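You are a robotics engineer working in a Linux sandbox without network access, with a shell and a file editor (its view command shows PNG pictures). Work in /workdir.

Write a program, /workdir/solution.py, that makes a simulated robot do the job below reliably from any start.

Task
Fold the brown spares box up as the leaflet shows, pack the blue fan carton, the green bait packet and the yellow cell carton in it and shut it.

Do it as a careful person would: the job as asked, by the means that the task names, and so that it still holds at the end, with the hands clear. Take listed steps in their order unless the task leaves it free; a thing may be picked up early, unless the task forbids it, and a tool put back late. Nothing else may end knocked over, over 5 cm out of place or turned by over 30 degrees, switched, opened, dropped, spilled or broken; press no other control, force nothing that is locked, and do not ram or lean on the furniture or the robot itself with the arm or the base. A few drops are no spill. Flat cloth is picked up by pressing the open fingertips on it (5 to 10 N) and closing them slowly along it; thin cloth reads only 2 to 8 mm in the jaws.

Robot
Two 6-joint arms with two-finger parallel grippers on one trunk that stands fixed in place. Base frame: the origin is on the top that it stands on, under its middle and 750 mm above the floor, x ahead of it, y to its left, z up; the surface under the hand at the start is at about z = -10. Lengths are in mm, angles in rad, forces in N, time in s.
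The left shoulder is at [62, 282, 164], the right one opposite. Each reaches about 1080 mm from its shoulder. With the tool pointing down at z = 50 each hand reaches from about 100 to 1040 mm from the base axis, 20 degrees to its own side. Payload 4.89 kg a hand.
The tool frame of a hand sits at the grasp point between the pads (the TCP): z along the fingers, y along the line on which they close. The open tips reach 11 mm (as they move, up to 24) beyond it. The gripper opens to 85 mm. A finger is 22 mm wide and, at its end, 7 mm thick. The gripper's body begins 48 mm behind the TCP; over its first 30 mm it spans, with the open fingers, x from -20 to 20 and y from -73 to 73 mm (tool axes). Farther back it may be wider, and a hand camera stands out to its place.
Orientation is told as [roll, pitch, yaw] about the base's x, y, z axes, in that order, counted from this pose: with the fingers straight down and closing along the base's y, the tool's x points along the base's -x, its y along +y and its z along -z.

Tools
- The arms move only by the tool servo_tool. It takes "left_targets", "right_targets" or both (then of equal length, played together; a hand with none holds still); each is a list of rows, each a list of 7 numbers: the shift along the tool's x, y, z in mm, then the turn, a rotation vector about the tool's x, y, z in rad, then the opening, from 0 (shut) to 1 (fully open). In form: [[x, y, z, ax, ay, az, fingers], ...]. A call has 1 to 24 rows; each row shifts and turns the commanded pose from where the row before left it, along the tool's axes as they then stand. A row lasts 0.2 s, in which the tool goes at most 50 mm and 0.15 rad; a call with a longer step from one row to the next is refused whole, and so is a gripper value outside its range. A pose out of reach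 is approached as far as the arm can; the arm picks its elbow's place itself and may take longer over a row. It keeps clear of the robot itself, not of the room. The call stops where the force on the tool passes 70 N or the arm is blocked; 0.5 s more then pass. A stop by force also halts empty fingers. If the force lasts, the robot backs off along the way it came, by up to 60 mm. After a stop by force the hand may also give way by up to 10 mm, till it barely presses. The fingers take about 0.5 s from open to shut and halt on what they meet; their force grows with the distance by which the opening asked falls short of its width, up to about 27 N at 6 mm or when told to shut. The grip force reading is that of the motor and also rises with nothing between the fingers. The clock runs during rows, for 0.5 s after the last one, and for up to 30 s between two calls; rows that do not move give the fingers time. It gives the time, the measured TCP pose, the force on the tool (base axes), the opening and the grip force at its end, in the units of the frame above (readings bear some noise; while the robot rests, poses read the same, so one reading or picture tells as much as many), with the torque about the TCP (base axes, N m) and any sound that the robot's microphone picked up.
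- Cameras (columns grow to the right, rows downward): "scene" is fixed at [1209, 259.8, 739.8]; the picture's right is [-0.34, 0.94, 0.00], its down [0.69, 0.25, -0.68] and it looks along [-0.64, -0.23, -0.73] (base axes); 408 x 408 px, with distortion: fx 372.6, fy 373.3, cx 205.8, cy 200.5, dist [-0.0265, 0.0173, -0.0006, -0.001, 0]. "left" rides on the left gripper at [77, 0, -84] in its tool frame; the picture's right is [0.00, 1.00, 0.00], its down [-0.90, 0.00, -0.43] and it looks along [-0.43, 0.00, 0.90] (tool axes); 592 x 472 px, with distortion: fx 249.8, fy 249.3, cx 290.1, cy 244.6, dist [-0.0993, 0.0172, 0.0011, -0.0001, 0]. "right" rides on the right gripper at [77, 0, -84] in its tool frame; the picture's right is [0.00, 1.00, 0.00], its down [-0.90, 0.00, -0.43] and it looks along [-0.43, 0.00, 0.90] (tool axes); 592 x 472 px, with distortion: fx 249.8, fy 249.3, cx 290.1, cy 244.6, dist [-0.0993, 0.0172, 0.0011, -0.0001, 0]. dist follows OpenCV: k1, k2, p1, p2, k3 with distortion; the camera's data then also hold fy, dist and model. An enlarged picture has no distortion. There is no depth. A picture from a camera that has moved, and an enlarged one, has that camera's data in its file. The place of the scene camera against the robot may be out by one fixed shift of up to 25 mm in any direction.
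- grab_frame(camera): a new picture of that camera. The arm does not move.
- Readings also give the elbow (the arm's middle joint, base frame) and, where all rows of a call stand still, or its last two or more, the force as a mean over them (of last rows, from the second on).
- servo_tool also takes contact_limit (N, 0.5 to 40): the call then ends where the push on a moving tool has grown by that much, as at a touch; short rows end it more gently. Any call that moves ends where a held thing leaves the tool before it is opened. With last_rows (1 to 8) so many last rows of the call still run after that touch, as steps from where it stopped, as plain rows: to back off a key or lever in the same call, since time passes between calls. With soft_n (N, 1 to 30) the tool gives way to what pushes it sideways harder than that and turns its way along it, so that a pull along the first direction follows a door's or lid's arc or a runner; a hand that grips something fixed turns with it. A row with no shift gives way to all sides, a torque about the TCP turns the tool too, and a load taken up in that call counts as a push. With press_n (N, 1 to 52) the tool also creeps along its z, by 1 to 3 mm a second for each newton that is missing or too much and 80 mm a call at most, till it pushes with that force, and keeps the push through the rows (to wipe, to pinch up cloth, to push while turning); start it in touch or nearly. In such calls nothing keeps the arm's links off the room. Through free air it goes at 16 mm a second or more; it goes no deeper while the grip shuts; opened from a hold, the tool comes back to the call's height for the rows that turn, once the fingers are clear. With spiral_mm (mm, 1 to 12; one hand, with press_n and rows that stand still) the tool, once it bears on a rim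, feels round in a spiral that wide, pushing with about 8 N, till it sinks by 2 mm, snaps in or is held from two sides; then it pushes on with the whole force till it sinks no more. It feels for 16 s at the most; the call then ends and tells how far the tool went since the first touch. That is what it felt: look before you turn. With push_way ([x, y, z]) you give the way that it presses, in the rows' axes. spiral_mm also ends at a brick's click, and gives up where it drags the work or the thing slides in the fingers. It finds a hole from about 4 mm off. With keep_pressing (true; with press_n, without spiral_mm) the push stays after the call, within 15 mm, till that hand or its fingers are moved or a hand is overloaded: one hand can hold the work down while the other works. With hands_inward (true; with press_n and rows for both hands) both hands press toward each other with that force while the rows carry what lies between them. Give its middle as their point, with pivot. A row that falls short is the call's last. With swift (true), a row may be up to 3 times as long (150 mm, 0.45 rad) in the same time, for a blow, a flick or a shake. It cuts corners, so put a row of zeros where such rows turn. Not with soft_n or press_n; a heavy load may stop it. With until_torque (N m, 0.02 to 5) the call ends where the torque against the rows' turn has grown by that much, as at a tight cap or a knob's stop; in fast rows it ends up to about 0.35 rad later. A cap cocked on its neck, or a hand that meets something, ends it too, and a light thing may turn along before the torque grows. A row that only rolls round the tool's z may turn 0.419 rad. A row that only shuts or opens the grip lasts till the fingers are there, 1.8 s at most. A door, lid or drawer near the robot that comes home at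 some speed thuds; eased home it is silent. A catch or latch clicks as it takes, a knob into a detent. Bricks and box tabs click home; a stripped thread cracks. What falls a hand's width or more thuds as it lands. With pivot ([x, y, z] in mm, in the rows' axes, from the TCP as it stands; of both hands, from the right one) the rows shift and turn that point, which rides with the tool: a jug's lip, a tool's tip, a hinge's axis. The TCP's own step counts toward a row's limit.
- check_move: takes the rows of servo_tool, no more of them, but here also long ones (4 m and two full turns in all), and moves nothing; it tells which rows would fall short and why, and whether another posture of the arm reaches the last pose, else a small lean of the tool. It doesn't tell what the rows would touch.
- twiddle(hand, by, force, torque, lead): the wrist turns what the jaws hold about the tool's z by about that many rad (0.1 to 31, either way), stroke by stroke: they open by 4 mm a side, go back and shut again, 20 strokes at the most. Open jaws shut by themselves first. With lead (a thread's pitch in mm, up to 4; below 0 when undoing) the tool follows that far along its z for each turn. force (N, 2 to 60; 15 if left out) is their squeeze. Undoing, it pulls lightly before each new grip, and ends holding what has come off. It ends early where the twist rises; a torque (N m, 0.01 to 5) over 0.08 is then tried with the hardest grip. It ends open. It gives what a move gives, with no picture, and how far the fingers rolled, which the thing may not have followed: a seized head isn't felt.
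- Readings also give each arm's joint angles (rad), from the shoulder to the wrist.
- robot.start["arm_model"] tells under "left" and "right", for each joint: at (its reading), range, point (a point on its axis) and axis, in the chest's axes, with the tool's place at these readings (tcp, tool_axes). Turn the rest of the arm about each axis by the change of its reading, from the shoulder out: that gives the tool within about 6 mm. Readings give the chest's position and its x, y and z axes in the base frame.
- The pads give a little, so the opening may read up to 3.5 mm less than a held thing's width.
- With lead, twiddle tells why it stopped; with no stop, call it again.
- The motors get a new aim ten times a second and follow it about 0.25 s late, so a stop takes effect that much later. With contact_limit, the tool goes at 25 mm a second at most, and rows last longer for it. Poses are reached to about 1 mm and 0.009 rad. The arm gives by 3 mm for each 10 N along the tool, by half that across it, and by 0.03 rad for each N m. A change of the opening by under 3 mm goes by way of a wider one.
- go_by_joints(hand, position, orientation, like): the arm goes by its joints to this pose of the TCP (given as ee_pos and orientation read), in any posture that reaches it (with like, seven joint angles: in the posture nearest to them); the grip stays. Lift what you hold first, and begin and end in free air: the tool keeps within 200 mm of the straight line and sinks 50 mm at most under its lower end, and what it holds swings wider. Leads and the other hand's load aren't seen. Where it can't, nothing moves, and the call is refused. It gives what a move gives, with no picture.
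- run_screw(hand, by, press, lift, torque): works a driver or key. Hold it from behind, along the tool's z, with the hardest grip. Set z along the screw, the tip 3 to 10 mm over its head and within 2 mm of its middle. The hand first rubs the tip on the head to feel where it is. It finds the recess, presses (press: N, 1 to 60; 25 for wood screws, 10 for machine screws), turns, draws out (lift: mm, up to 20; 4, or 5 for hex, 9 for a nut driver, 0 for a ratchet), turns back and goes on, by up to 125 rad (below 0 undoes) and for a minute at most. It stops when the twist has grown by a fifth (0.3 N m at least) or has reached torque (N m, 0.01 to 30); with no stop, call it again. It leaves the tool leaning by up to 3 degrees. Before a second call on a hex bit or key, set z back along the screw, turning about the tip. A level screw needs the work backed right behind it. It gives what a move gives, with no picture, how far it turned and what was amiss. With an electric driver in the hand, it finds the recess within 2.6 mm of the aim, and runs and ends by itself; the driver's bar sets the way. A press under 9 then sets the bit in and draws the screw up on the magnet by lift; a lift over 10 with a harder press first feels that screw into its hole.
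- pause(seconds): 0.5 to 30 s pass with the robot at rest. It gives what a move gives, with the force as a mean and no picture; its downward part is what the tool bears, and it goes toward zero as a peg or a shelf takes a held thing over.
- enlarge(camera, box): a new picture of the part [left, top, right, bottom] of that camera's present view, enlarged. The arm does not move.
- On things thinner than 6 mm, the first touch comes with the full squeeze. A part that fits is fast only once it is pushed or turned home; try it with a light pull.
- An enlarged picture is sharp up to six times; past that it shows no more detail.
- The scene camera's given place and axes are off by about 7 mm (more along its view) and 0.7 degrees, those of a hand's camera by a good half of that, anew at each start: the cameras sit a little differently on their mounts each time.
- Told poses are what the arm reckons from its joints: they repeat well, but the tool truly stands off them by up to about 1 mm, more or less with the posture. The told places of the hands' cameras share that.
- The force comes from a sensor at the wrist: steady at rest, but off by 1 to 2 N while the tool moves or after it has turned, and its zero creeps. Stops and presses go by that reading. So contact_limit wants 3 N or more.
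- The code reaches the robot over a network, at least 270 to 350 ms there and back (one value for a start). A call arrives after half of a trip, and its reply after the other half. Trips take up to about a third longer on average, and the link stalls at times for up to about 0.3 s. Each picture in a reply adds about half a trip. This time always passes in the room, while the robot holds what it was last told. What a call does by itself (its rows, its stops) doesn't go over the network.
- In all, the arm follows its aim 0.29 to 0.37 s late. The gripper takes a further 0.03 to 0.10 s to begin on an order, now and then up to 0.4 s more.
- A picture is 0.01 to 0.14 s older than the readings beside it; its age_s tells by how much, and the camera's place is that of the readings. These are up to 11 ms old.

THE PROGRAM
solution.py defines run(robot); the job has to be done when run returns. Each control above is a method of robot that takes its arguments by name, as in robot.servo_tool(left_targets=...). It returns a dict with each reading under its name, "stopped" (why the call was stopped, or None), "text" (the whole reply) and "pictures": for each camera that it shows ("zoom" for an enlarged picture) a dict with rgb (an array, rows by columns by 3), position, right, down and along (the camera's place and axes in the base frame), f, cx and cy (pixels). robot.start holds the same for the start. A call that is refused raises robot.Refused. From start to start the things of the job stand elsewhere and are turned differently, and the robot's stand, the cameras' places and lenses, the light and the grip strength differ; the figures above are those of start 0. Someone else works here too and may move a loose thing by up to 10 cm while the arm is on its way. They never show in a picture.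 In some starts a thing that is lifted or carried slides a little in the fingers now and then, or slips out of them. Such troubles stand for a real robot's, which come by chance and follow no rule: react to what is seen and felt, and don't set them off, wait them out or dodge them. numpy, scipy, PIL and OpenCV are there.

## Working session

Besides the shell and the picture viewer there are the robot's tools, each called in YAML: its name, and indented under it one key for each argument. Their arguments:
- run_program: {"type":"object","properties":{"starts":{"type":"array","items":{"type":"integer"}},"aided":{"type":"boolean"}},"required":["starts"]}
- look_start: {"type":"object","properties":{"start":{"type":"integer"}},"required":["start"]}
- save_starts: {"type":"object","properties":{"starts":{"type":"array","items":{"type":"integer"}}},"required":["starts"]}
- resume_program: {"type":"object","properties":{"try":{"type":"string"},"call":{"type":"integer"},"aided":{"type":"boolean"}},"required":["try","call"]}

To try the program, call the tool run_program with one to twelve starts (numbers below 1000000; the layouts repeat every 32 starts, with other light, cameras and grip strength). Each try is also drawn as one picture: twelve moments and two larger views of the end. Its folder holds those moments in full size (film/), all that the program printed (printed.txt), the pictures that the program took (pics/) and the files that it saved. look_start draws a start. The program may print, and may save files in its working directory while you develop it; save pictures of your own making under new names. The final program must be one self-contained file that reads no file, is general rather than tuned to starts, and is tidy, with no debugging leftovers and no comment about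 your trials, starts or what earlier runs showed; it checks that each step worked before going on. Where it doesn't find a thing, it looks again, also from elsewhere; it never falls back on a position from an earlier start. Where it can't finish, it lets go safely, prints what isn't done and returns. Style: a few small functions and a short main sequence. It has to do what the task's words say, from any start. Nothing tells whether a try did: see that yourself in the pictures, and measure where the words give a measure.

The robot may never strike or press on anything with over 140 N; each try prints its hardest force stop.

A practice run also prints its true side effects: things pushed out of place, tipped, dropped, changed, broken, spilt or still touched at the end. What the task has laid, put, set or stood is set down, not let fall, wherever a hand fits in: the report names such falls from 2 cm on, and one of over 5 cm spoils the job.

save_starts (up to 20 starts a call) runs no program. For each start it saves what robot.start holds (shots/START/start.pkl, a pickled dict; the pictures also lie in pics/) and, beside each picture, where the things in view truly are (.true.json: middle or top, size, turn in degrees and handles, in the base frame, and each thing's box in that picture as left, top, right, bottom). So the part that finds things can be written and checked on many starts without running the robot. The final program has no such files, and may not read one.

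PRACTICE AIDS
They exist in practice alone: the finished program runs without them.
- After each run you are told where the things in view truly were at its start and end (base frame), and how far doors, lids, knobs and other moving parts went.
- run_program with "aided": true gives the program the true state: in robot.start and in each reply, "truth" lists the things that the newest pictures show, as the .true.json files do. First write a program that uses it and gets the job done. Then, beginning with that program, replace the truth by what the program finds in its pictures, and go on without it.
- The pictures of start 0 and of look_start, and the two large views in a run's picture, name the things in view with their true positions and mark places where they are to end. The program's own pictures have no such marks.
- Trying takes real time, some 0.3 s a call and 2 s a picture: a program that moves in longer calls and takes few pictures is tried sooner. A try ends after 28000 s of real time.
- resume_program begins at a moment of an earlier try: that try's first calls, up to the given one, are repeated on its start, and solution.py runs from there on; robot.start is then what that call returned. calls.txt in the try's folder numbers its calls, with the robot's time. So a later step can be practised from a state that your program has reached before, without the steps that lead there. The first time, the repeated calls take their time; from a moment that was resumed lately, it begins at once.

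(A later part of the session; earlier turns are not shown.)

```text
truly, at the start (base frame, mm): brown spares box middle [850.0, 48.0, -8.0], turned 134.0 degrees; blue fan carton middle [441.0, 65.0, 11.0], turned 111.0 degrees; brown spares box inside top [849.0, 46.0, -7.0], turned 134.0 degrees; green bait packet middle [363.0, 30.0, 11.0], turned 115.0 degrees; yellow cell carton middle [286.0, -5.0, 12.0], turned 118.0 degrees; brown spares box right side middle [778.0, 123.0, -8.0], turned to -0.0 degrees (shut 90.0, open 0.0); brown spares box right back ear middle [718.0, 65.0, -8.0], turned to 0.0 degrees (shut 90.0, open 0.0); box leaflet middle [688.0, -312.0, 123.0], turned 175.0 degrees; brown spares box right front ear middle [840.0, 183.0, -8.0], turned to -0.0 degrees (shut 90.0, open 0.0); brown spares box lid flap middle [678.0, -117.0, -8.0], turned to 0.0 degrees (shut 90.0, open 0.0); brown spares box right lid wing middle [665.0, 0.0, -8.0], turned to 0.0 degrees (shut 90.0, open 0.0); brown spares box lid middle [732.0, -66.0, -8.0], turned to -0.0 degrees (shut 90.0, open 0.0); narrow parts board middle [363.0, 30.0, -4.0], turned 115.0 degrees; brown spares box back wall middle [789.0, -11.0, -8.0], turned to -0.0 degrees (shut 90.0, open 0.0); brown spares box left lid wing middle [795.0, -135.0, -8.0], turned to 0.0 degrees (shut 90.0, open 0.0); brown spares box front wall middle [911.0, 106.0, -8.0], turned to -0.0 degrees (shut 90.0, open 0.0)
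truly, at the end (base frame, mm): brown spares box middle [728.0, 124.0, -8.0], turned -19.0 degrees; blue fan carton middle [692.0, 119.0, 2.0], turned -20.0 degrees; brown spares box inside top [729.0, 126.0, -7.0], turned -19.0 degrees; green bait packet middle [765.0, 141.0, 2.0], turned 70.0 degrees; yellow cell carton middle [757.0, 95.0, 3.0], turned 71.0 degrees; brown spares box back wall middle [749.0, 183.0, 14.0], turned to 87.2 degrees (shut 90.0, open 0.0); brown spares box lid middle [731.0, 131.0, 37.0], turned to 92.4 degrees (shut 90.0, open 0.0); brown spares box right back ear middle [801.0, 161.0, 14.0], turned to 89.4 degrees (shut 90.0, open 0.0); brown spares box left back ear middle [695.0, 198.0, 14.0], turned to 89.4 degrees (shut 90.0, open 0.0); brown spares box right lid wing middle [800.0, 103.0, 21.0], turned to 97.2 degrees (shut 90.0, open 0.0); brown spares box left lid wing middle [660.0, 153.0, 21.0], turned to 98.3 degrees (shut 90.0, open 0.0); brown spares box right side middle [805.0, 97.0, 14.0], turned to 89.8 degrees (shut 90.0, open 0.0); brown spares box left side middle [652.0, 151.0, 14.0], turned to 89.9 degrees (shut 90.0, open 0.0); brown spares box wall top middle [709.0, 69.0, 37.0], turned to 85.7 degrees (shut 90.0, open 0.0); brown spares box lid flap middle [712.0, 77.0, 19.0], turned to 87.0 degrees (shut 90.0, open 0.0); brown spares box inner wall middle [710.0, 73.0, 15.0], turned to 93.5 degrees (shut 90.0, open 0.0)
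truly, parts that move: brown spares box right side turns from 90 (shut) to 0 (open) degrees: -0 at the start, -0 to 150.8 on the way, 89.8 at the end; brown spares box right back ear turns from 90 (shut) to 0 (open) degrees: 0 at the start, -45.8 to 159.3 on the way, 89.4 at the end; brown spares box right front ear turns from 90 (shut) to 0 (open) degrees: -0 at the start, -45.8 to 136.5 on the way, 89.6 at the end; brown spares box lid flap turns from 90 (shut) to 0 (open) degrees: 0 at the start, 0 to 105.9 on the way, 87 at the end; brown spares box right lid wing turns from 90 (shut) to 0 (open) degrees: 0 at the start, 0 to 164.2 on the way, 97.2 at the end; brown spares box lid turns from 90 (shut) to 0 (open) degrees: -0 at the start, -0.5 to 92.4 on the way, 92.4 at the end; brown spares box back wall turns from 90 (shut) to 0 (open) degrees: -0 at the start, -0.1 to 90.6 on the way, 87.2 at the end; brown spares box left lid wing turns from 90 (shut) to 0 (open) degrees: 0 at the start, 0 to 166 on the way, 98.3 at the end
348 The box is folded, packed and shut.

start 1003: the program ran to its end; ended at 1006 s after 325 calls; force stops 0; side effects: none; picture: runs/071_start1003/film.png
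truly, at the start (base frame, mm): brown spares box middle [738.0, 49.0, -8.0], turned 121.0 degrees; blue fan carton middle [417.0, 53.0, 11.0], turned 160.0 degrees; brown spares box inside top [737.0, 48.0, -7.0], turned 121.0 degrees; green bait packet middle [393.0, -28.0, 11.0], turned 163.0 degrees; yellow cell carton middle [369.0, -110.0, 12.0], turned 167.0 degrees; brown spares box lid flap middle [534.0, -72.0, -8.0], turned to 0.0 degrees (shut 90.0, open 0.0); brown spares box left lid wing middle [643.0, -116.0, -8.0], turned to 0.0 degrees (shut 90.0, open 0.0); brown spares box lid middle [598.0, -34.0, -8.0], turned to -0.0 degrees (shut 90.0, open 0.0); narrow parts board middle [393.0, -28.0, -4.0], turned 163.0 degrees; brown spares box right back ear middle [613.0, 96.0, -8.0], turned to 0.0 degrees (shut 90.0, open 0.0); brown spares box right lid wing middle [548.0, 45.0, -8.0], turned to 0.0 degrees (shut 90.0, open 0.0); brown spares box left back ear middle [719.0, -83.0, -8.0], turned to 0.0 degrees (shut 90.0, open 0.0); brown spares box right side middle [685.0, 138.0, -8.0], turned to -0.0 degrees (shut 90.0, open 0.0); brown spares box back wall middle [666.0, 6.0, -8.0], turned to -0.0 degrees (shut 90.0, open 0.0); box leaflet middle [848.0, -272.0, 123.0], turned -162.0 degrees; brown spares box right front ear middle [760.0, 183.0, -8.0], turned to -0.0 degrees (shut 90.0, open 0.0)
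truly, at the end (base frame, mm): brown spares box middle [729.0, 125.0, -8.0], turned -20.0 degrees; blue fan carton middle [690.0, 122.0, 2.0], turned 70.0 degrees; brown spares box inside top [729.0, 126.0, -7.0], turned -20.0 degrees; green bait packet middle [765.0, 138.0, 2.0], turned 69.0 degrees; yellow cell carton middle [755.0, 93.0, 3.0], turned 70.0 degrees; brown spares box back wall middle [750.0, 184.0, 14.0], turned to 87.2 degrees (shut 90.0, open 0.0); brown spares box lid middle [731.0, 132.0, 37.0], turned to 92.3 degrees (shut 90.0, open 0.0); brown spares box right back ear middle [802.0, 160.0, 14.0], turned to 89.4 degrees (shut 90.0, open 0.0); brown spares box left back ear middle [696.0, 199.0, 14.0], turned to 89.4 degrees (shut 90.0, open 0.0); brown spares box right lid wing middle [801.0, 103.0, 21.0], turned to 96.8 degrees (shut 90.0, open 0.0); brown spares box left lid wing middle [660.0, 155.0, 21.0], turned to 97.1 degrees (shut 90.0, open 0.0); brown spares box right side middle [805.0, 97.0, 14.0], turned to 89.6 degrees (shut 90.0, open 0.0); brown spares box left side middle [652.0, 153.0, 14.0], turned to 89.7 degrees (shut 90.0, open 0.0); brown spares box wall top middle [708.0, 70.0, 37.0], turned to 84.2 degrees (shut 90.0, open 0.0); brown spares box lid flap middle [711.0, 78.0, 19.0], turned to 86.9 degrees (shut 90.0, open 0.0); brown spares box inner wall middle [710.0, 73.0, 15.0], turned to 95.1 degrees (shut 90.0, open 0.0)
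truly, parts that move: brown spares box lid flap turns from 90 (shut) to 0 (open) degrees: 0 at the start, 0 to 104.6 on the way, 86.9 at the end; brown spares box left lid wing turns from 90 (shut) to 0 (open) degrees: 0 at the start, 0 to 164.1 on the way, 97.1 at the end; brown spares box lid turns from 90 (shut) to 0 (open) degrees: -0 at the start, -0.4 to 92.4 on the way, 92.3 at the end; brown spares box right back ear turns from 90 (shut) to 0 (open) degrees: 0 at the start, -43.8 to 158.3 on the way, 89.4 at the end; brown spares box right lid wing turns from 90 (shut) to 0 (open) degrees: 0 at the start, 0 to 163.8 on the way, 96.8 at the end; brown spares box left back ear turns from 90 (shut) to 0 (open) degrees: 0 at the start, -49.4 to 159.5 on the way, 89.4 at the end; brown spares box right side turns from 90 (shut) to 0 (open) degrees: -0 at the start, -0 to 150.4 on the way, 89.6 at the end; brown spares box back wall turns from 90 (shut) to 0 (open) degrees: -0 at the start, -0.4 to 90.6 on the way, 87.2 at the end
325 The box is folded, packed and shut.

start 1091: the program ran to its end; ended at 1066 s after 333 calls; force stops 0; side effects: none; picture: runs/071_start1091/film.png
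truly, at the start (base frame, mm): brown spares box middle [811.0, 56.0, -8.0], turned -172.0 degrees; blue fan carton middle [309.0, 42.0, 11.0], turned -141.0 degrees; brown spares box inside top [811.0, 54.0, -7.0], turned -172.0 degrees; green bait packet middle [366.0, -21.0, 11.0], turned -137.0 degrees; yellow cell carton middle [424.0, -83.0, 12.0], turned -134.0 degrees; box leaflet middle [782.0, -357.0, 123.0], turned -168.0 degrees; brown spares box inner wall middle [791.0, 190.0, -8.0], turned to 0.0 degrees (shut 90.0, open 0.0); brown spares box right front ear middle [695.0, 127.0, -8.0], turned to -0.0 degrees (shut 90.0, open 0.0); brown spares box wall top middle [795.0, 165.0, -8.0], turned to -0.0 degrees (shut 90.0, open 0.0); brown spares box front wall middle [799.0, 140.0, -8.0], turned to -0.0 degrees (shut 90.0, open 0.0); brown spares box right lid wing middle [742.0, -121.0, -8.0], turned to 0.0 degrees (shut 90.0, open 0.0); brown spares box right side middle [708.0, 41.0, -8.0], turned to -0.0 degrees (shut 90.0, open 0.0); brown spares box right back ear middle [720.0, -42.0, -8.0], turned to 0.0 degrees (shut 90.0, open 0.0); brown spares box lid flap middle [845.0, -179.0, -8.0], turned to 0.0 degrees (shut 90.0, open 0.0); brown spares box left front ear middle [901.0, 157.0, -8.0], turned to -0.0 degrees (shut 90.0, open 0.0); brown spares box lid middle [834.0, -105.0, -8.0], turned to -0.0 degrees (shut 90.0, open 0.0)
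truly, at the end (base frame, mm): brown spares box middle [731.0, 126.0, -8.0], turned -19.0 degrees; blue fan carton middle [692.0, 124.0, 2.0], turned 161.0 degrees; brown spares box inside top [731.0, 127.0, -7.0], turned -19.0 degrees; green bait packet middle [767.0, 143.0, 2.0], turned -110.0 degrees; yellow cell carton middle [758.0, 96.0, 3.0], turned -109.0 degrees; brown spares box back wall middle [751.0, 185.0, 14.0], turned to 87.2 degrees (shut 90.0, open 0.0); brown spares box lid middle [733.0, 133.0, 37.0], turned to 92.3 degrees (shut 90.0, open 0.0); brown spares box right back ear middle [803.0, 162.0, 14.0], turned to 89.4 degrees (shut 90.0, open 0.0); brown spares box left back ear middle [697.0, 200.0, 14.0], turned to 89.4 degrees (shut 90.0, open 0.0); brown spares box right lid wing middle [803.0, 105.0, 21.0], turned to 96.5 degrees (shut 90.0, open 0.0); brown spares box left lid wing middle [661.0, 155.0, 21.0], turned to 96.6 degrees (shut 90.0, open 0.0); brown spares box right side middle [808.0, 99.0, 14.0], turned to 89.6 degrees (shut 90.0, open 0.0); brown spares box left side middle [654.0, 153.0, 14.0], turned to 89.6 degrees (shut 90.0, open 0.0); brown spares box wall top middle [711.0, 71.0, 37.0], turned to 85.2 degrees (shut 90.0, open 0.0); brown spares box lid flap middle [714.0, 78.0, 19.0], turned to 87.0 degrees (shut 90.0, open 0.0); brown spares box inner wall middle [712.0, 74.0, 15.0], turned to 94.0 degrees (shut 90.0, open 0.0)
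truly, parts that move: brown spares box inner wall turns from 90 (shut) to 0 (open) degrees: 0 at the start, 0 to 109.3 on the way, 94 at the end; brown spares box right front ear turns from 90 (shut) to 0 (open) degrees: -0 at the start, -31 to 137 on the way, 89.6 at the end; brown spares box wall top turns from 90 (shut) to 0 (open) degrees: -0 at the start, -0 to 98.4 on the way, 85.2 at the end; brown spares box front wall turns from 90 (shut) to 0 (open) degrees: -0 at the start, -0.1 to 90.5 on the way, 89.4 at the end; brown spares box right lid wing turns from 90 (shut) to 0 (open) degrees: 0 at the start, 0 to 163.1 on the way, 96.5 at the end; brown spares box right side turns from 90 (shut) to 0 (open) degrees: -0 at the start, -0 to 147.4 on the way, 89.6 at the end; brown spares box right back ear turns from 90 (shut) to 0 (open) degrees: 0 at the start, -31 to 158.9 on the way, 89.4 at the end; brown spares box lid flap turns from 90 (shut) to 0 (open) degrees: 0 at the start, 0 to 105.5 on the way, 87 at the end
333 The box is folded, packed and shut.

start 1074: the program ran to its end; ended at 1069 s after 338 calls; force stops 0; side effects: none; picture: runs/071_start1074/film.png
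truly, at the start (base frame, mm): brown spares box middle [798.0, 29.0, -8.0], turned -151.0 degrees; blue fan carton middle [473.0, 50.0, 11.0], turned 168.0 degrees; brown spares box inside top [798.0, 27.0, -7.0], turned -151.0 degrees; green bait packet middle [460.0, -34.0, 11.0], turned 171.0 degrees; yellow cell carton middle [446.0, -118.0, 12.0], turned 174.0 degrees; box leaflet middle [634.0, -366.0, 123.0], turned 179.0 degrees; brown spares box inner wall middle [731.0, 147.0, -8.0], turned to 0.0 degrees (shut 90.0, open 0.0); brown spares box wall top middle [744.0, 125.0, -8.0], turned to -0.0 degrees (shut 90.0, open 0.0); brown spares box front wall middle [756.0, 102.0, -8.0], turned to -0.0 degrees (shut 90.0, open 0.0); brown spares box right front ear middle [664.0, 53.0, -8.0], turned to -0.0 degrees (shut 90.0, open 0.0); brown spares box left front ear middle [846.0, 155.0, -8.0], turned to -0.0 degrees (shut 90.0, open 0.0); narrow parts board middle [460.0, -34.0, -4.0], turned 171.0 degrees; brown spares box right side middle [707.0, -22.0, -8.0], turned to -0.0 degrees (shut 90.0, open 0.0); brown spares box right back ear middle [748.0, -95.0, -8.0], turned to 0.0 degrees (shut 90.0, open 0.0); brown spares box right lid wing middle [798.0, -162.0, -8.0], turned to 0.0 degrees (shut 90.0, open 0.0); brown spares box left side middle [888.0, 80.0, -8.0], turned to -0.0 degrees (shut 90.0, open 0.0)
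truly, at the end (base frame, mm): brown spares box middle [731.0, 124.0, -8.0], turned -20.0 degrees; blue fan carton middle [695.0, 121.0, 2.0], turned 160.0 degrees; brown spares box inside top [731.0, 125.0, -7.0], turned -20.0 degrees; green bait packet middle [768.0, 144.0, 2.0], turned 71.0 degrees; yellow cell carton middle [761.0, 94.0, 3.0], turned 70.0 degrees; brown spares box back wall middle [752.0, 183.0, 14.0], turned to 87.2 degrees (shut 90.0, open 0.0); brown spares box lid middle [733.0, 130.0, 37.0], turned to 92.4 degrees (shut 90.0, open 0.0); brown spares box left back ear middle [698.0, 198.0, 14.0], turned to 89.4 degrees (shut 90.0, open 0.0); brown spares box right back ear middle [803.0, 160.0, 14.0], turned to 89.4 degrees (shut 90.0, open 0.0); brown spares box left lid wing middle [662.0, 153.0, 21.0], turned to 97.2 degrees (shut 90.0, open 0.0); brown spares box right lid wing middle [803.0, 103.0, 21.0], turned to 97.0 degrees (shut 90.0, open 0.0); brown spares box left side middle [654.0, 151.0, 14.0], turned to 89.7 degrees (shut 90.0, open 0.0); brown spares box right side middle [808.0, 96.0, 14.0], turned to 89.6 degrees (shut 90.0, open 0.0); brown spares box wall top middle [711.0, 69.0, 37.0], turned to 86.7 degrees (shut 90.0, open 0.0); narrow parts board middle [460.0, -34.0, -4.0], turned 171.0 degrees; brown spares box lid flap middle [714.0, 76.0, 19.0], turned to 87.0 degrees (shut 90.0, open 0.0)
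truly, parts that move: brown spares box inner wall turns from 90 (shut) to 0 (open) degrees: 0 at the start, 0 to 109.2 on the way, 92.5 at the end; brown spares box wall top turns from 90 (shut) to 0 (open) degrees: -0 at the start, -0 to 98.5 on the way, 86.7 at the end; brown spares box front wall turns from 90 (shut) to 0 (open) degrees: -0 at the start, -0.1 to 90.6 on the way, 89.3 at the end; brown spares box right front ear turns from 90 (shut) to 0 (open) degrees: -0 at the start, -39.4 to 136.7 on the way, 89.6 at the end; brown spares box left front ear turns from 90 (shut) to 0 (open) degrees: -0 at the start, -37 to 135.3 on the way, 89.6 at the end; brown spares box right side turns from 90 (shut) to 0 (open) degrees: -0 at the start, -0 to 149.3 on the way, 89.6 at the end; brown spares box right back ear turns from 90 (shut) to 0 (open) degrees: 0 at the start, -39.4 to 160.1 on the way, 89.4 at the end; brown spares box right lid wing turns from 90 (shut) to 0 (open) degrees: 0 at the start, 0 to 163.8 on the way, 97 at the end
338 The box is folded, packed and shut.
```

```bash
cd /workdir && ls && ls runs | tail -30
```

```text
__pycache__
data.py
ed.py
eye.py
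lib0.py
lib1.py
mk.py
old
ov.py
pics
rp.py
runs
sheet.py
shots
sm.py
solution.py
src
st1.py
st2.py
start0
t1.py
t10.py
t11.py
t12.py
t13.py
t14.py
t15.py
t16.py
t17.py
t18.py
t19.py
t2.py
t20.py
t21.py
t22.py
t23.py
t24.py
t25.py
t26.py
t27.py
t3.py
t4.py
t5.py
t6.py
t7.py
t8.pkl
t8.py
t9.py
tab.py
view
vis.py
x.py
x_base.py
063_start64
063_start85
064_start16
064_start40
064_start45
064_start85
065_start100
065_start101
065_start102
065_start103
065_start104
065_start105
065_start106
065_start107
065_start108
065_start109
065_start110
065_start111
071_start1003
071_start1005
071_start1035
071_start1036
071_start1037
071_start1042
071_start1044
071_start1057
071_start1074
071_start1089
071_start1091
071_start1092
(ctx4, 02:00) FINAL-STYLE code: src/a_rig.py b_eye.py c_job.py (+z_dbg.py wrappers). python mk.py [final] [until=STEP] [from=RUN:STEP] builds solution.py. old/v49 = last aided experiment. full run ~18 min real.
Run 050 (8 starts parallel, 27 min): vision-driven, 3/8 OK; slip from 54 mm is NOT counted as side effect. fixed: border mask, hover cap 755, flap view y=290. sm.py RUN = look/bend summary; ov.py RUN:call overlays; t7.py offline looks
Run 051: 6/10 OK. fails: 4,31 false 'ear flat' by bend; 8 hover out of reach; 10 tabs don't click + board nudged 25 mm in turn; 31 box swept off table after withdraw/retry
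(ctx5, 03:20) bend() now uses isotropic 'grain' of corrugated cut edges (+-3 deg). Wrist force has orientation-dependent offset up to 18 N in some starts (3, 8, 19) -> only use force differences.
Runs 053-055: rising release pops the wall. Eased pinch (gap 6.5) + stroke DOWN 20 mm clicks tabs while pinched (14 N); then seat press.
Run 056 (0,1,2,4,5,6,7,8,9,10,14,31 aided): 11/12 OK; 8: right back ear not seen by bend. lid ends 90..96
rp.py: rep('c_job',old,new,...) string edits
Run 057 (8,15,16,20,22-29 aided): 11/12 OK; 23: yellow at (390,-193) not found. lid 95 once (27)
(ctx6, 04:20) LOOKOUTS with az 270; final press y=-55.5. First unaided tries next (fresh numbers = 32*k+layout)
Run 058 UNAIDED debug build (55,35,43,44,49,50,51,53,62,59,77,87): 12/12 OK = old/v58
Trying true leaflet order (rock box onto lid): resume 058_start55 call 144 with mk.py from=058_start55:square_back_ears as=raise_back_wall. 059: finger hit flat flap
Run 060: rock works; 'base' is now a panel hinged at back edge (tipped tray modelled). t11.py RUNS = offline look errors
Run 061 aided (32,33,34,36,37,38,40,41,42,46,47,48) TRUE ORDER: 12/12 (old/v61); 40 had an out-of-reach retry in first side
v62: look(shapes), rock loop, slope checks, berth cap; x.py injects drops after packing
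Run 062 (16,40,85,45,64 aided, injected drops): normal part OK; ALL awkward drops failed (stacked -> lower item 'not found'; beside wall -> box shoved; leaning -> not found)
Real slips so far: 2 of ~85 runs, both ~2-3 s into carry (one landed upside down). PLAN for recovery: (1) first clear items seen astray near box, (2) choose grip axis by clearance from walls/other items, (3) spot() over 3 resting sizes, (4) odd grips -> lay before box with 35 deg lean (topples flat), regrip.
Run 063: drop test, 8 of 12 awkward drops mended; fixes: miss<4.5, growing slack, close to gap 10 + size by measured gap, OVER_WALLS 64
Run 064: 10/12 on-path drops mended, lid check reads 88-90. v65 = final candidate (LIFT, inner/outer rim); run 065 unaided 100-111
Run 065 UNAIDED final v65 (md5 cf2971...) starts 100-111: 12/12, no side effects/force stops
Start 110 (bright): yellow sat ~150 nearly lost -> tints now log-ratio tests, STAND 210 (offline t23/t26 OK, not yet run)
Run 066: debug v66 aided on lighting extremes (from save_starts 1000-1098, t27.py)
```

```bash
cd /workdir && cat src/a_rig.py && cat src/b_eye.py
```

```text
import re
from collections import namedtuple
from contextlib import contextmanager, suppress

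import cv2
import numpy as np
from scipy.ndimage import gaussian_filter, map_coordinates
from scipy.optimize import least_squares
from scipy.spatial.transform import Rotation

TABLE = -10.0
DOWN = np.diag([-1.0, 1.0, -1.0])
ARM_FOOT = {'left': (60, 420), 'right': (60, -420)}
LEAST_SPIN = {'left': -15, 'right': 15}
FIELDS = ('x', 'y', 'z', 'spin', 'lean_x', 'lean_y', 'gap')
to = dict


class Unfinished(Exception):
    """A step did not work."""


def tries(trouble, ways=range(3)):
    """Yields each way to try; a loop that uses them all up has failed."""
    yield from ways
    raise Unfinished(trouble)


def sin(degrees):
    return np.sin(np.radians(degrees))


def cos(degrees):
    return np.cos(np.radians(degrees))


def wrap(degrees, period=360):
    return (degrees + period / 2) % period - period / 2


def turned(points, degrees):
    return np.asarray(points, float) @ [[cos(degrees), sin(degrees)], [-sin(degrees), cos(degrees)]]


def placed(points, place):
    """Points of a frame that lies at place = (x, y, yaw), in the base frame."""
    return turned(points, place[2]) + place[:2]


def tip_length(gap):
    """How far the fingertips reach beyond the TCP."""
    return np.sqrt(57.5 ** 2 - (gap / 2 - 5.7) ** 2) - 33.4


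def tool_frame(pose):
    lean = Rotation.from_rotvec([-pose[5], pose[4], 0], degrees=True)
    axes = (lean * Rotation.from_euler('z', pose[3] - 180, degrees=True)).as_matrix() @ DOWN
    return pose[:3] + [0, 0, TABLE] - tip_length(pose[6]) * axes[:, 2], axes


def servo_row(start, end):
    (here, axes), (there, new_axes) = tool_frame(start), tool_frame(end)
    turn = Rotation.from_matrix(axes.T @ new_axes).as_rotvec()
    return np.r_[(there - here) @ axes, turn, np.clip(end[6] / 85, 0, 1)].round(7).tolist()


class Rig:
    """Moves the hands through waypoints given in the frame at self.place, which is that of the box.

    A pose holds FIELDS: the point between the fingertips (z above the table), the azimuth of the
    hand's camera, the degrees by which the wrist leans toward x and y, and the opening in mm.
    """

    def __init__(self, robot):
        self.robot, self.state, self.clicks = robot, robot.start, 0
        self.place, self.angles, self.clear_from = np.zeros(3), {}, 0
        self.aim = {hand: self.measured(hand) for hand in ARM_FOOT}
        self.mounts = {hand: np.zeros(6) for hand in ARM_FOOT}

    @contextmanager
    def frame(self, *place):
        outer, self.place = self.place, np.array(place, float)
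        try:
            yield
        finally:
            self.place = outer

    def subframe(self, x, y, yaw):
        return self.frame(*placed((x, y), self.place), self.place[2] + yaw)

    def measured(self, hand):
        turn = Rotation.from_euler('xyz', self.state[hand + '_orientation'])
        up, gap = turn.apply([0, 0, 1]), min(self.state[hand + '_opening'], 85)
        lean = np.degrees(up[:2]) / np.sinc(np.arccos(min(up[2], 1)) / np.pi)
        spin = (Rotation.from_rotvec([lean[1], -lean[0], 0], degrees=True) * turn).as_rotvec(degrees=True)[2]
        tip = self.state[hand + '_ee_pos'] - tip_length(gap) * up - [0, 0, TABLE]
        return np.r_[tip, (spin + 180 - LEAST_SPIN[hand]) % 360 + LEAST_SPIN[hand], lean, gap]

    def local(self, pose):
        yaw = self.place[2]
        values = np.r_[turned(pose[:2] - self.place[:2], -yaw), pose[2], pose[3] - yaw, turned(pose[4:6], -yaw), pose[6]]
        return dict(zip(FIELDS, values))

    def pose(self, hand):
        return self.local(self.measured(hand))

    def force(self, hand):
        return np.array(self.state[hand + '_wrist_force'])

    def changed(self, hand, pose, change):
        p = np.array(list({**self.local(pose), **change}.values()), float)
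        spin = (p[3] + self.place[2] - LEAST_SPIN[hand]) % 360 + LEAST_SPIN[hand]
        return np.r_[placed(p[:2], self.place), p[2], spin, turned(p[4:6], self.place[2]), p[6]]

    def move(self, hand, *waypoints, step=30, rest=0, **options):
        """Each waypoint names the fields that change; step is in mm a row, rest in rows at the end."""
        path = [self.aim[hand]]
        for change in waypoints:
            end = self.changed(hand, path[-1], change)
            span = end - path[-1]
            rows = 1 + int(max(np.linalg.norm(span[:3]) / step, np.linalg.norm(span[3:6]) / 8))
            path.extend(np.linspace(path[-1], end, rows + 1)[1:])
        self.play({hand: path + path[-1:] * rest}, options)
        if self.aim[hand][2] > 65:
            # Rows are relative, so in free air the reckoned aim is drawn toward the readings.
            self.aim[hand][:6] += wrap(self.measured(hand) - self.aim[hand])[:6] / 2

    def play(self, paths, options):
        """Card that slides off a finger ends a call as a lost load; both hands then take up their aims again."""
        while max(map(len, paths.values())) > 1:
            rows = {hand + '_targets': list(map(servo_row, path, path[1:25])) for hand, path in paths.items()}
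            self.note(self.robot.servo_tool(**rows, **options))
            lost = re.search(r'row (\d+).*left the tool', self.state['text'])
            here = {hand: np.r_[self.measured(hand)[:6], aim[6]] for hand, aim in self.aim.items()}
            if not lost and (self.state['stopped'] or 'out of reach' in self.state['text']):
                self.aim.update({hand: here[hand] for hand in (here if self.state['stopped'] else paths)})
                if 'contact_limit' in options:
                    return
                raise Unfinished('a move fell short: ' + (self.state['stopped'] or 'out of reach'))
            done = int(lost[1]) if lost else max(map(len, rows.values()))
            paths = {hand: path[done:] for hand, path in paths.items()}
            self.aim.update({hand: path[0] for hand, path in paths.items()})
            if lost:
                length = max(map(len, paths.values()))
                paths = {hand: [*np.linspace(np.r_[here[hand][:6], aim[6]], aim, 5), *paths.get(hand, [aim] * length)]
                         for hand, aim in self.aim.items()}

    def wait(self, seconds):
        self.note(self.robot.pause(seconds=seconds))

    def note(self, state):
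        self.state = state
        self.clicks += state['text'].count('click')


def blank_panels():
    """Each panel's parent and its outline on the flat blank, from one end of its crease to the other."""
    def mirrored(*half):
        return [*half, *[(-x, y) for x, y in half[::-1]]]
    panels = {
        'base': (None, mirrored((81.5, 61.6), (81.5, -61.6))),
        'front wall': ('base', mirrored((82.5, -61.6), (82.5, -106.6))),
        'wall top': ('front wall', mirrored((79, -106.6), (79, -113.4))),
        'inner wall': ('wall top', mirrored((79, -113.4), (76, -155), (61, -155), (60, -158), (29, -158), (28, -155))),
        'back wall': (None, mirrored((82.5, 61.6), (82.5, 106.5))),
        'lid': ('back wall', mirrored((77, 106.5), (77, 219.8))),
        'flap': ('lid', mirrored((72, 219.8), (60, 256)))}
    for s, side in SIDES.items():
        for name, parent, outline in (
                ('side', 'base', [(81.5, -58.3), (126.5, -58.3), (126.5, 58.3), (81.5, 58.3)]),
                ('front ear', side + ' side', [(84, -58.3), (84, -116.3), (114.5, -116.3), (124.5, -96), (124.5, -58.3)]),
                ('back ear', side + ' side', [(84, 58.3), (84, 110.3), (114.5, 110.3), (124.5, 90), (124.5, 58.3)]),
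                ('wing', 'lid', [(77, 112), (89, 116.5), (104, 134.5), (114, 152.5), (114, 199), (77, 212)])):
            panels[f'{side} {name}'] = (parent, [(s * x, y) for x, y in outline])
    return {name: (parent, np.c_[outline, np.full(len(outline), CARD)]) for name, (parent, outline) in panels.items()}


def strokes(outline):
    """Cuts an outline into short pieces: an array of pieces by two ends by xyz."""
    ends = [np.linspace(a, b, 1 + int(np.linalg.norm(b - a) / 5)) for a, b in zip(outline, outline[1:])]
    return np.concatenate([np.stack([e[:-1], e[1:]], 1) for e in ends])


def crease_under(point):
    for name, (_, flat) in PANELS.items():
        if np.linalg.norm(flat[[0, -1]] - point, axis=1).sum() < np.linalg.norm(flat[0] - flat[-1]) + 0.1:
            return name


Lie = namedtuple('Lie', 'place size miss')
SQUARE = np.array([(-1, -1), (1, -1), (1, 1), (-1, 1), (-1, -1)]) / 2
SIDES = {1: 'right', -1: 'left'}
CARD = 3.0
STAND = 210
PANELS = blank_panels()
CREASES = {name: [crease_under(piece.mean(0)) for piece in strokes(flat)] for name, (_, flat) in PANELS.items()}


def lineage(name):
    return [name, *lineage(PANELS[name][0])] if name else []


def folded(points, name, angles):
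    """Where points of a flat panel come to lie when the creases are bent by these angles."""
    for link in lineage(name):
        flat = PANELS[link][1]
        crease = (flat[0] - flat[-1]) / np.linalg.norm(flat[0] - flat[-1])
        angle = angles.get(link, 0) * np.sign(np.cross(crease, flat[1] - flat[0])[2])
        points = (points - flat[0]) @ Rotation.from_rotvec(-angle * crease, degrees=True).as_matrix() + flat[0]
    return points


def visible_pieces(names, angles, eye):
    """The cut edges and bent creases of these panels, as far as no panel hides them from the eye."""
    pieces = np.concatenate([folded(strokes(PANELS[name][1]), name, angles)[[not c or angles.get(c, 0) > 45 for c in CREASES[name]]]
                             for name in names])
    for name, (_, flat) in PANELS.items():
        outline = folded(flat, name, angles)
        axes = np.linalg.svd(outline - outline[0])[2]
        corners, start, ends = ((p - outline[0]) @ axes.T for p in (outline, eye, pieces.mean(1)))
        crossing = start + (ends - start) * start[2] / (start[2] - ends[:, 2:] + 1e-9)
        sides = np.cross(np.roll(corners, -1, 0) - corners, crossing[:, None] - corners)[..., 2]
        pieces = pieces[~((ends[:, 2] * np.sign(start[2]) < -2) & ((sides >= 0).all(1) | (sides <= 0).all(1)))]
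    return pieces


class View:
    """A hand camera's picture laid out on the table around the camera, at one cell per mm."""
    REACH = 450

    def __init__(self, picture, mount):
        self.told_axes = np.array([picture[key] for key in ('right', 'down', 'along')])
        self.told_eye = np.array(picture['position']) - [0, 0, TABLE]
        self.mount = mount
        x, y = np.mgrid[-self.REACH:self.REACH, -self.REACH:self.REACH]
        rays = np.dstack([x, y, np.full(x.shape, -self.told_eye[2])]) @ self.told_axes.T
        u, v = (rays[..., i] / np.maximum(rays[..., 2], 1) for i in (0, 1))
        (k1, k2, p1, p2, k3), r = picture['dist'], u * u + v * v
        bulge = 1 + k1 * r + k2 * r ** 2 + k3 * r ** 3
        column = picture['cx'] + picture['f'] * (u * bulge + 2 * p1 * u * v + p2 * (r + 2 * u * u))
        row = picture['cy'] + picture['fy'] * (v * bulge + 2 * p2 * u * v + p1 * (r + 2 * v * v))
        column[r > 2.5] = -9
        self.rgb = cv2.remap(np.asarray(picture['rgb'], np.uint8), np.dstack([column, row]).astype('f4'), None, cv2.INTER_LINEAR)
        self.edges = self.edge_field() * cv2.erode(self.rgb.any(2).astype('u1'), np.ones((21, 21)))
        self.smooth = gaussian_filter(self.edges, 1.5)

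    def edge_field(self):
        """Edges of brightness and of colour, as complex numbers at twice the edge's angle and at most 1 long."""
        red, green, blue = cv2.split(np.log(self.rgb.astype('f4') + 10))
        channels = cv2.merge([green, 3 * (red - green), 1.5 * (green - blue)])
        detail = cv2.GaussianBlur(channels, (0, 0), 1) - cv2.GaussianBlur(channels, (0, 0), 5)
        across, along = np.gradient(detail, axis=(0, 1))
        field = ((along - 1j * across) ** 2).sum(2)
        return field / (abs(field) + gaussian_filter(abs(field), 4) + 0.008 ** 2)

    def cells(self, points, place):
        """Where points of a frame that lies at place show in the view."""
        rays = np.concatenate([placed(points[..., :2], place), points[..., 2:]], -1) - self.told_eye
        slant = Rotation.from_rotvec(self.mount[3:], degrees=True).as_matrix()
        rays = (rays @ self.told_axes.T - self.mount[:3]) @ slant @ self.told_axes
        return self.REACH - rays[..., :2] * self.told_eye[2] / rays[..., 2:]

    def response(self, pieces, place, offsets=(0,)):
        """How well an edge runs along each piece at these offsets from it, the offset cells and the pieces' normals."""
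        ends = self.cells(pieces, place)
        way = np.exp(1j * np.angle((ends[:, 1] - ends[:, 0]) @ [1, 1j]))
        normals = np.c_[-way.imag, way.real]
        cells = ends.mean(1) + np.multiply.outer(offsets, normals)
        return (map_coordinates(self.smooth, cells.T, order=1).T / way ** 2).real, cells, normals

    def match(self, pieces, place):
        """The mean edge strength under those pieces that are in the picture."""
        strength = self.response(pieces, place)[0]
        return strength.sum() / (np.count_nonzero(strength) + 8)

    def eye(self, place):
        return np.r_[turned(self.told_eye[:2] - place[:2], -place[2]), self.told_eye[2]]

    def steady_pieces(self, angles, place):
        """The edges in view of those panels that lie flat or stand square."""
        steady = [name for name in PANELS if all(link == 'base' or angles.get(link, 0) in (0, 90) for link in lineage(name))]
        return visible_pieces(steady, angles, self.eye(place))

    def slope(self, name, outlined, angles, place):
        """The angle of a panel at which the outlined ones, which swing with it, show best."""
        return max(range(0, 100, 2), key=lambda a: self.match(visible_pieces(outlined, {**angles, name: a}, self.eye(place)), place))

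    def bend(self, name, angles, place):
        """The angle at which the corrugated edge of a raised panel shows best; 1 if it does not show."""
        def clarity(angle):
            points = folded(strokes(PANELS[name][1]), name, {**angles, name: angle}).mean(1)
            cells = self.cells(points[cut & (points[:, 2] > 20)], place)
            return np.percentile(map_coordinates(grain, cells.T, order=1), 30) if len(cells) > 3 else 0
        cut, green = np.equal(CREASES[name], None), np.log(self.rgb[..., 1] + 10.0)
        grain = gaussian_filter(abs(gaussian_filter(green, 0.8) - gaussian_filter(green, 2)), 2)
        best = max(range(-41, 111, 2), key=clarity)
        return best if clarity(best) > 0.015 else 1

    def locate(self, pieces, guess):
        return fit(lambda place: [(self, pieces, place)], guess, [20, 20, 5])

    def search(self, pieces, near, span, swing):
        """The place within span mm and swing degrees of near at which most of the pieces lie on edges."""
        coarse, steps = np.pad(gaussian_filter(self.edges, 3)[::4, ::4], 200), span // 4
        best = (-np.inf, None)
        for yaw in near[2] + np.arange(-swing, swing, 1.5):
            _, cells, normals = self.response(pieces, np.r_[near[:2], yaw])
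            score = -sum((coarse[i - steps:i + steps, j - steps:j + steps] / complex(*normal) ** 2).real
                         for (i, j), normal in zip((cells[0] / 4 + 200.5).astype(int), normals))
            shift = 4 * (np.array(np.unravel_index(score.argmax(), score.shape)) - steps)
            best = max(best, (score.max(), (*(near[:2] + shift), yaw)))
        return np.array(best[1])

    def patches(self, tint):
        """The outlines of the larger patches of this tint, beyond the robot's stand."""
        mask = tint(*cv2.split(np.log(cv2.GaussianBlur(self.rgb, (0, 0), 0.8) + 5.0))).astype('u1')
        mask[:max(0, int(self.REACH + STAND - self.told_eye[0]))] = 0
        mask = cv2.morphologyEx(cv2.morphologyEx(mask, cv2.MORPH_OPEN, np.ones((3, 3))), cv2.MORPH_CLOSE, np.ones((7, 7)))
        hulls = map(cv2.convexHull, cv2.findContours(mask, cv2.RETR_EXTERNAL, cv2.CHAIN_APPROX_NONE)[0])
        return [hull[:, 0, ::-1] for hull in hulls if cv2.contourArea(hull) > 800]

    def cover(self, outline, size, floor, yaw):
        """The lie, near this yaw, in which a block of this size best covers the outline."""
        corners = np.array([(x, y, z) for x, y in SQUARE for z in (0, 1)]) * size + [0, 0, floor]
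        ways = np.array([cos(np.arange(0, 360, 10)), sin(np.arange(0, 360, 10))])

        def misses(place):
            margins = (self.cells(corners, place) @ ways).max(0) - (outline @ ways).max(0)
            return margins - 0.7 * margins.mean()
        result = least_squares(misses, [*(outline.mean(0) - self.REACH + self.told_eye[:2]), yaw], max_nfev=15)
        return Lie(result.x, size, np.sqrt(np.mean(result.fun ** 2)))

    def spot(self, item, floor):
        """How the item, flat or on edge on a floor of this height, fits a patch of its colour; None if it does not."""
        a, b, c = item.size
        lies = [self.cover(outline, size, floor, yaw) for outline in self.patches(item.tint)
                for size in ((a, b, c), (c, b, a), (c, a, b)) for yaw in range(0, 180, 30)]
        return min((lie for lie in lies if lie.miss < 4.5), key=lambda lie: lie.miss + 0.5 * (lie.size != item.size), default=None)


def fit(model, guess, doubt, widths=(8, 5, 3, 3)):
    """Adjusts the guess till the model's pieces lie on edges. Gives it and the mean edge strength under them.

    model(values) gives (view, pieces, place) for each view; doubt is how far each value may be off.
    """
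    values = guess = np.array(guess, float)
    for width in widths:
        offsets, matches = np.arange(-width, width + 0.1, 0.25), []
        for view, pieces, place in model(values):
            strength, cells, normals = view.response(pieces, place, offsets)
            pick = (strength * (1 - 0.5 * (offsets[:, None] / width) ** 2)).argmax(0), np.arange(len(pieces))
            matches.append((cells[pick], normals * strength[pick].clip(0)[:, None]))

        def misses(values):
            across = [((view.cells(pieces.mean(1), place) - cells) * normals).sum(1)
                      for (view, pieces, place), (cells, normals) in zip(model(values), matches)]
            return np.concatenate([*across, (values - guess) / doubt])
        values = least_squares(misses, values, loss='soft_l1', f_scale=0.5, x_scale=doubt, max_nfev=8).x
    return values, min(view.match(pieces, place) for view, pieces, place in model(values))
```

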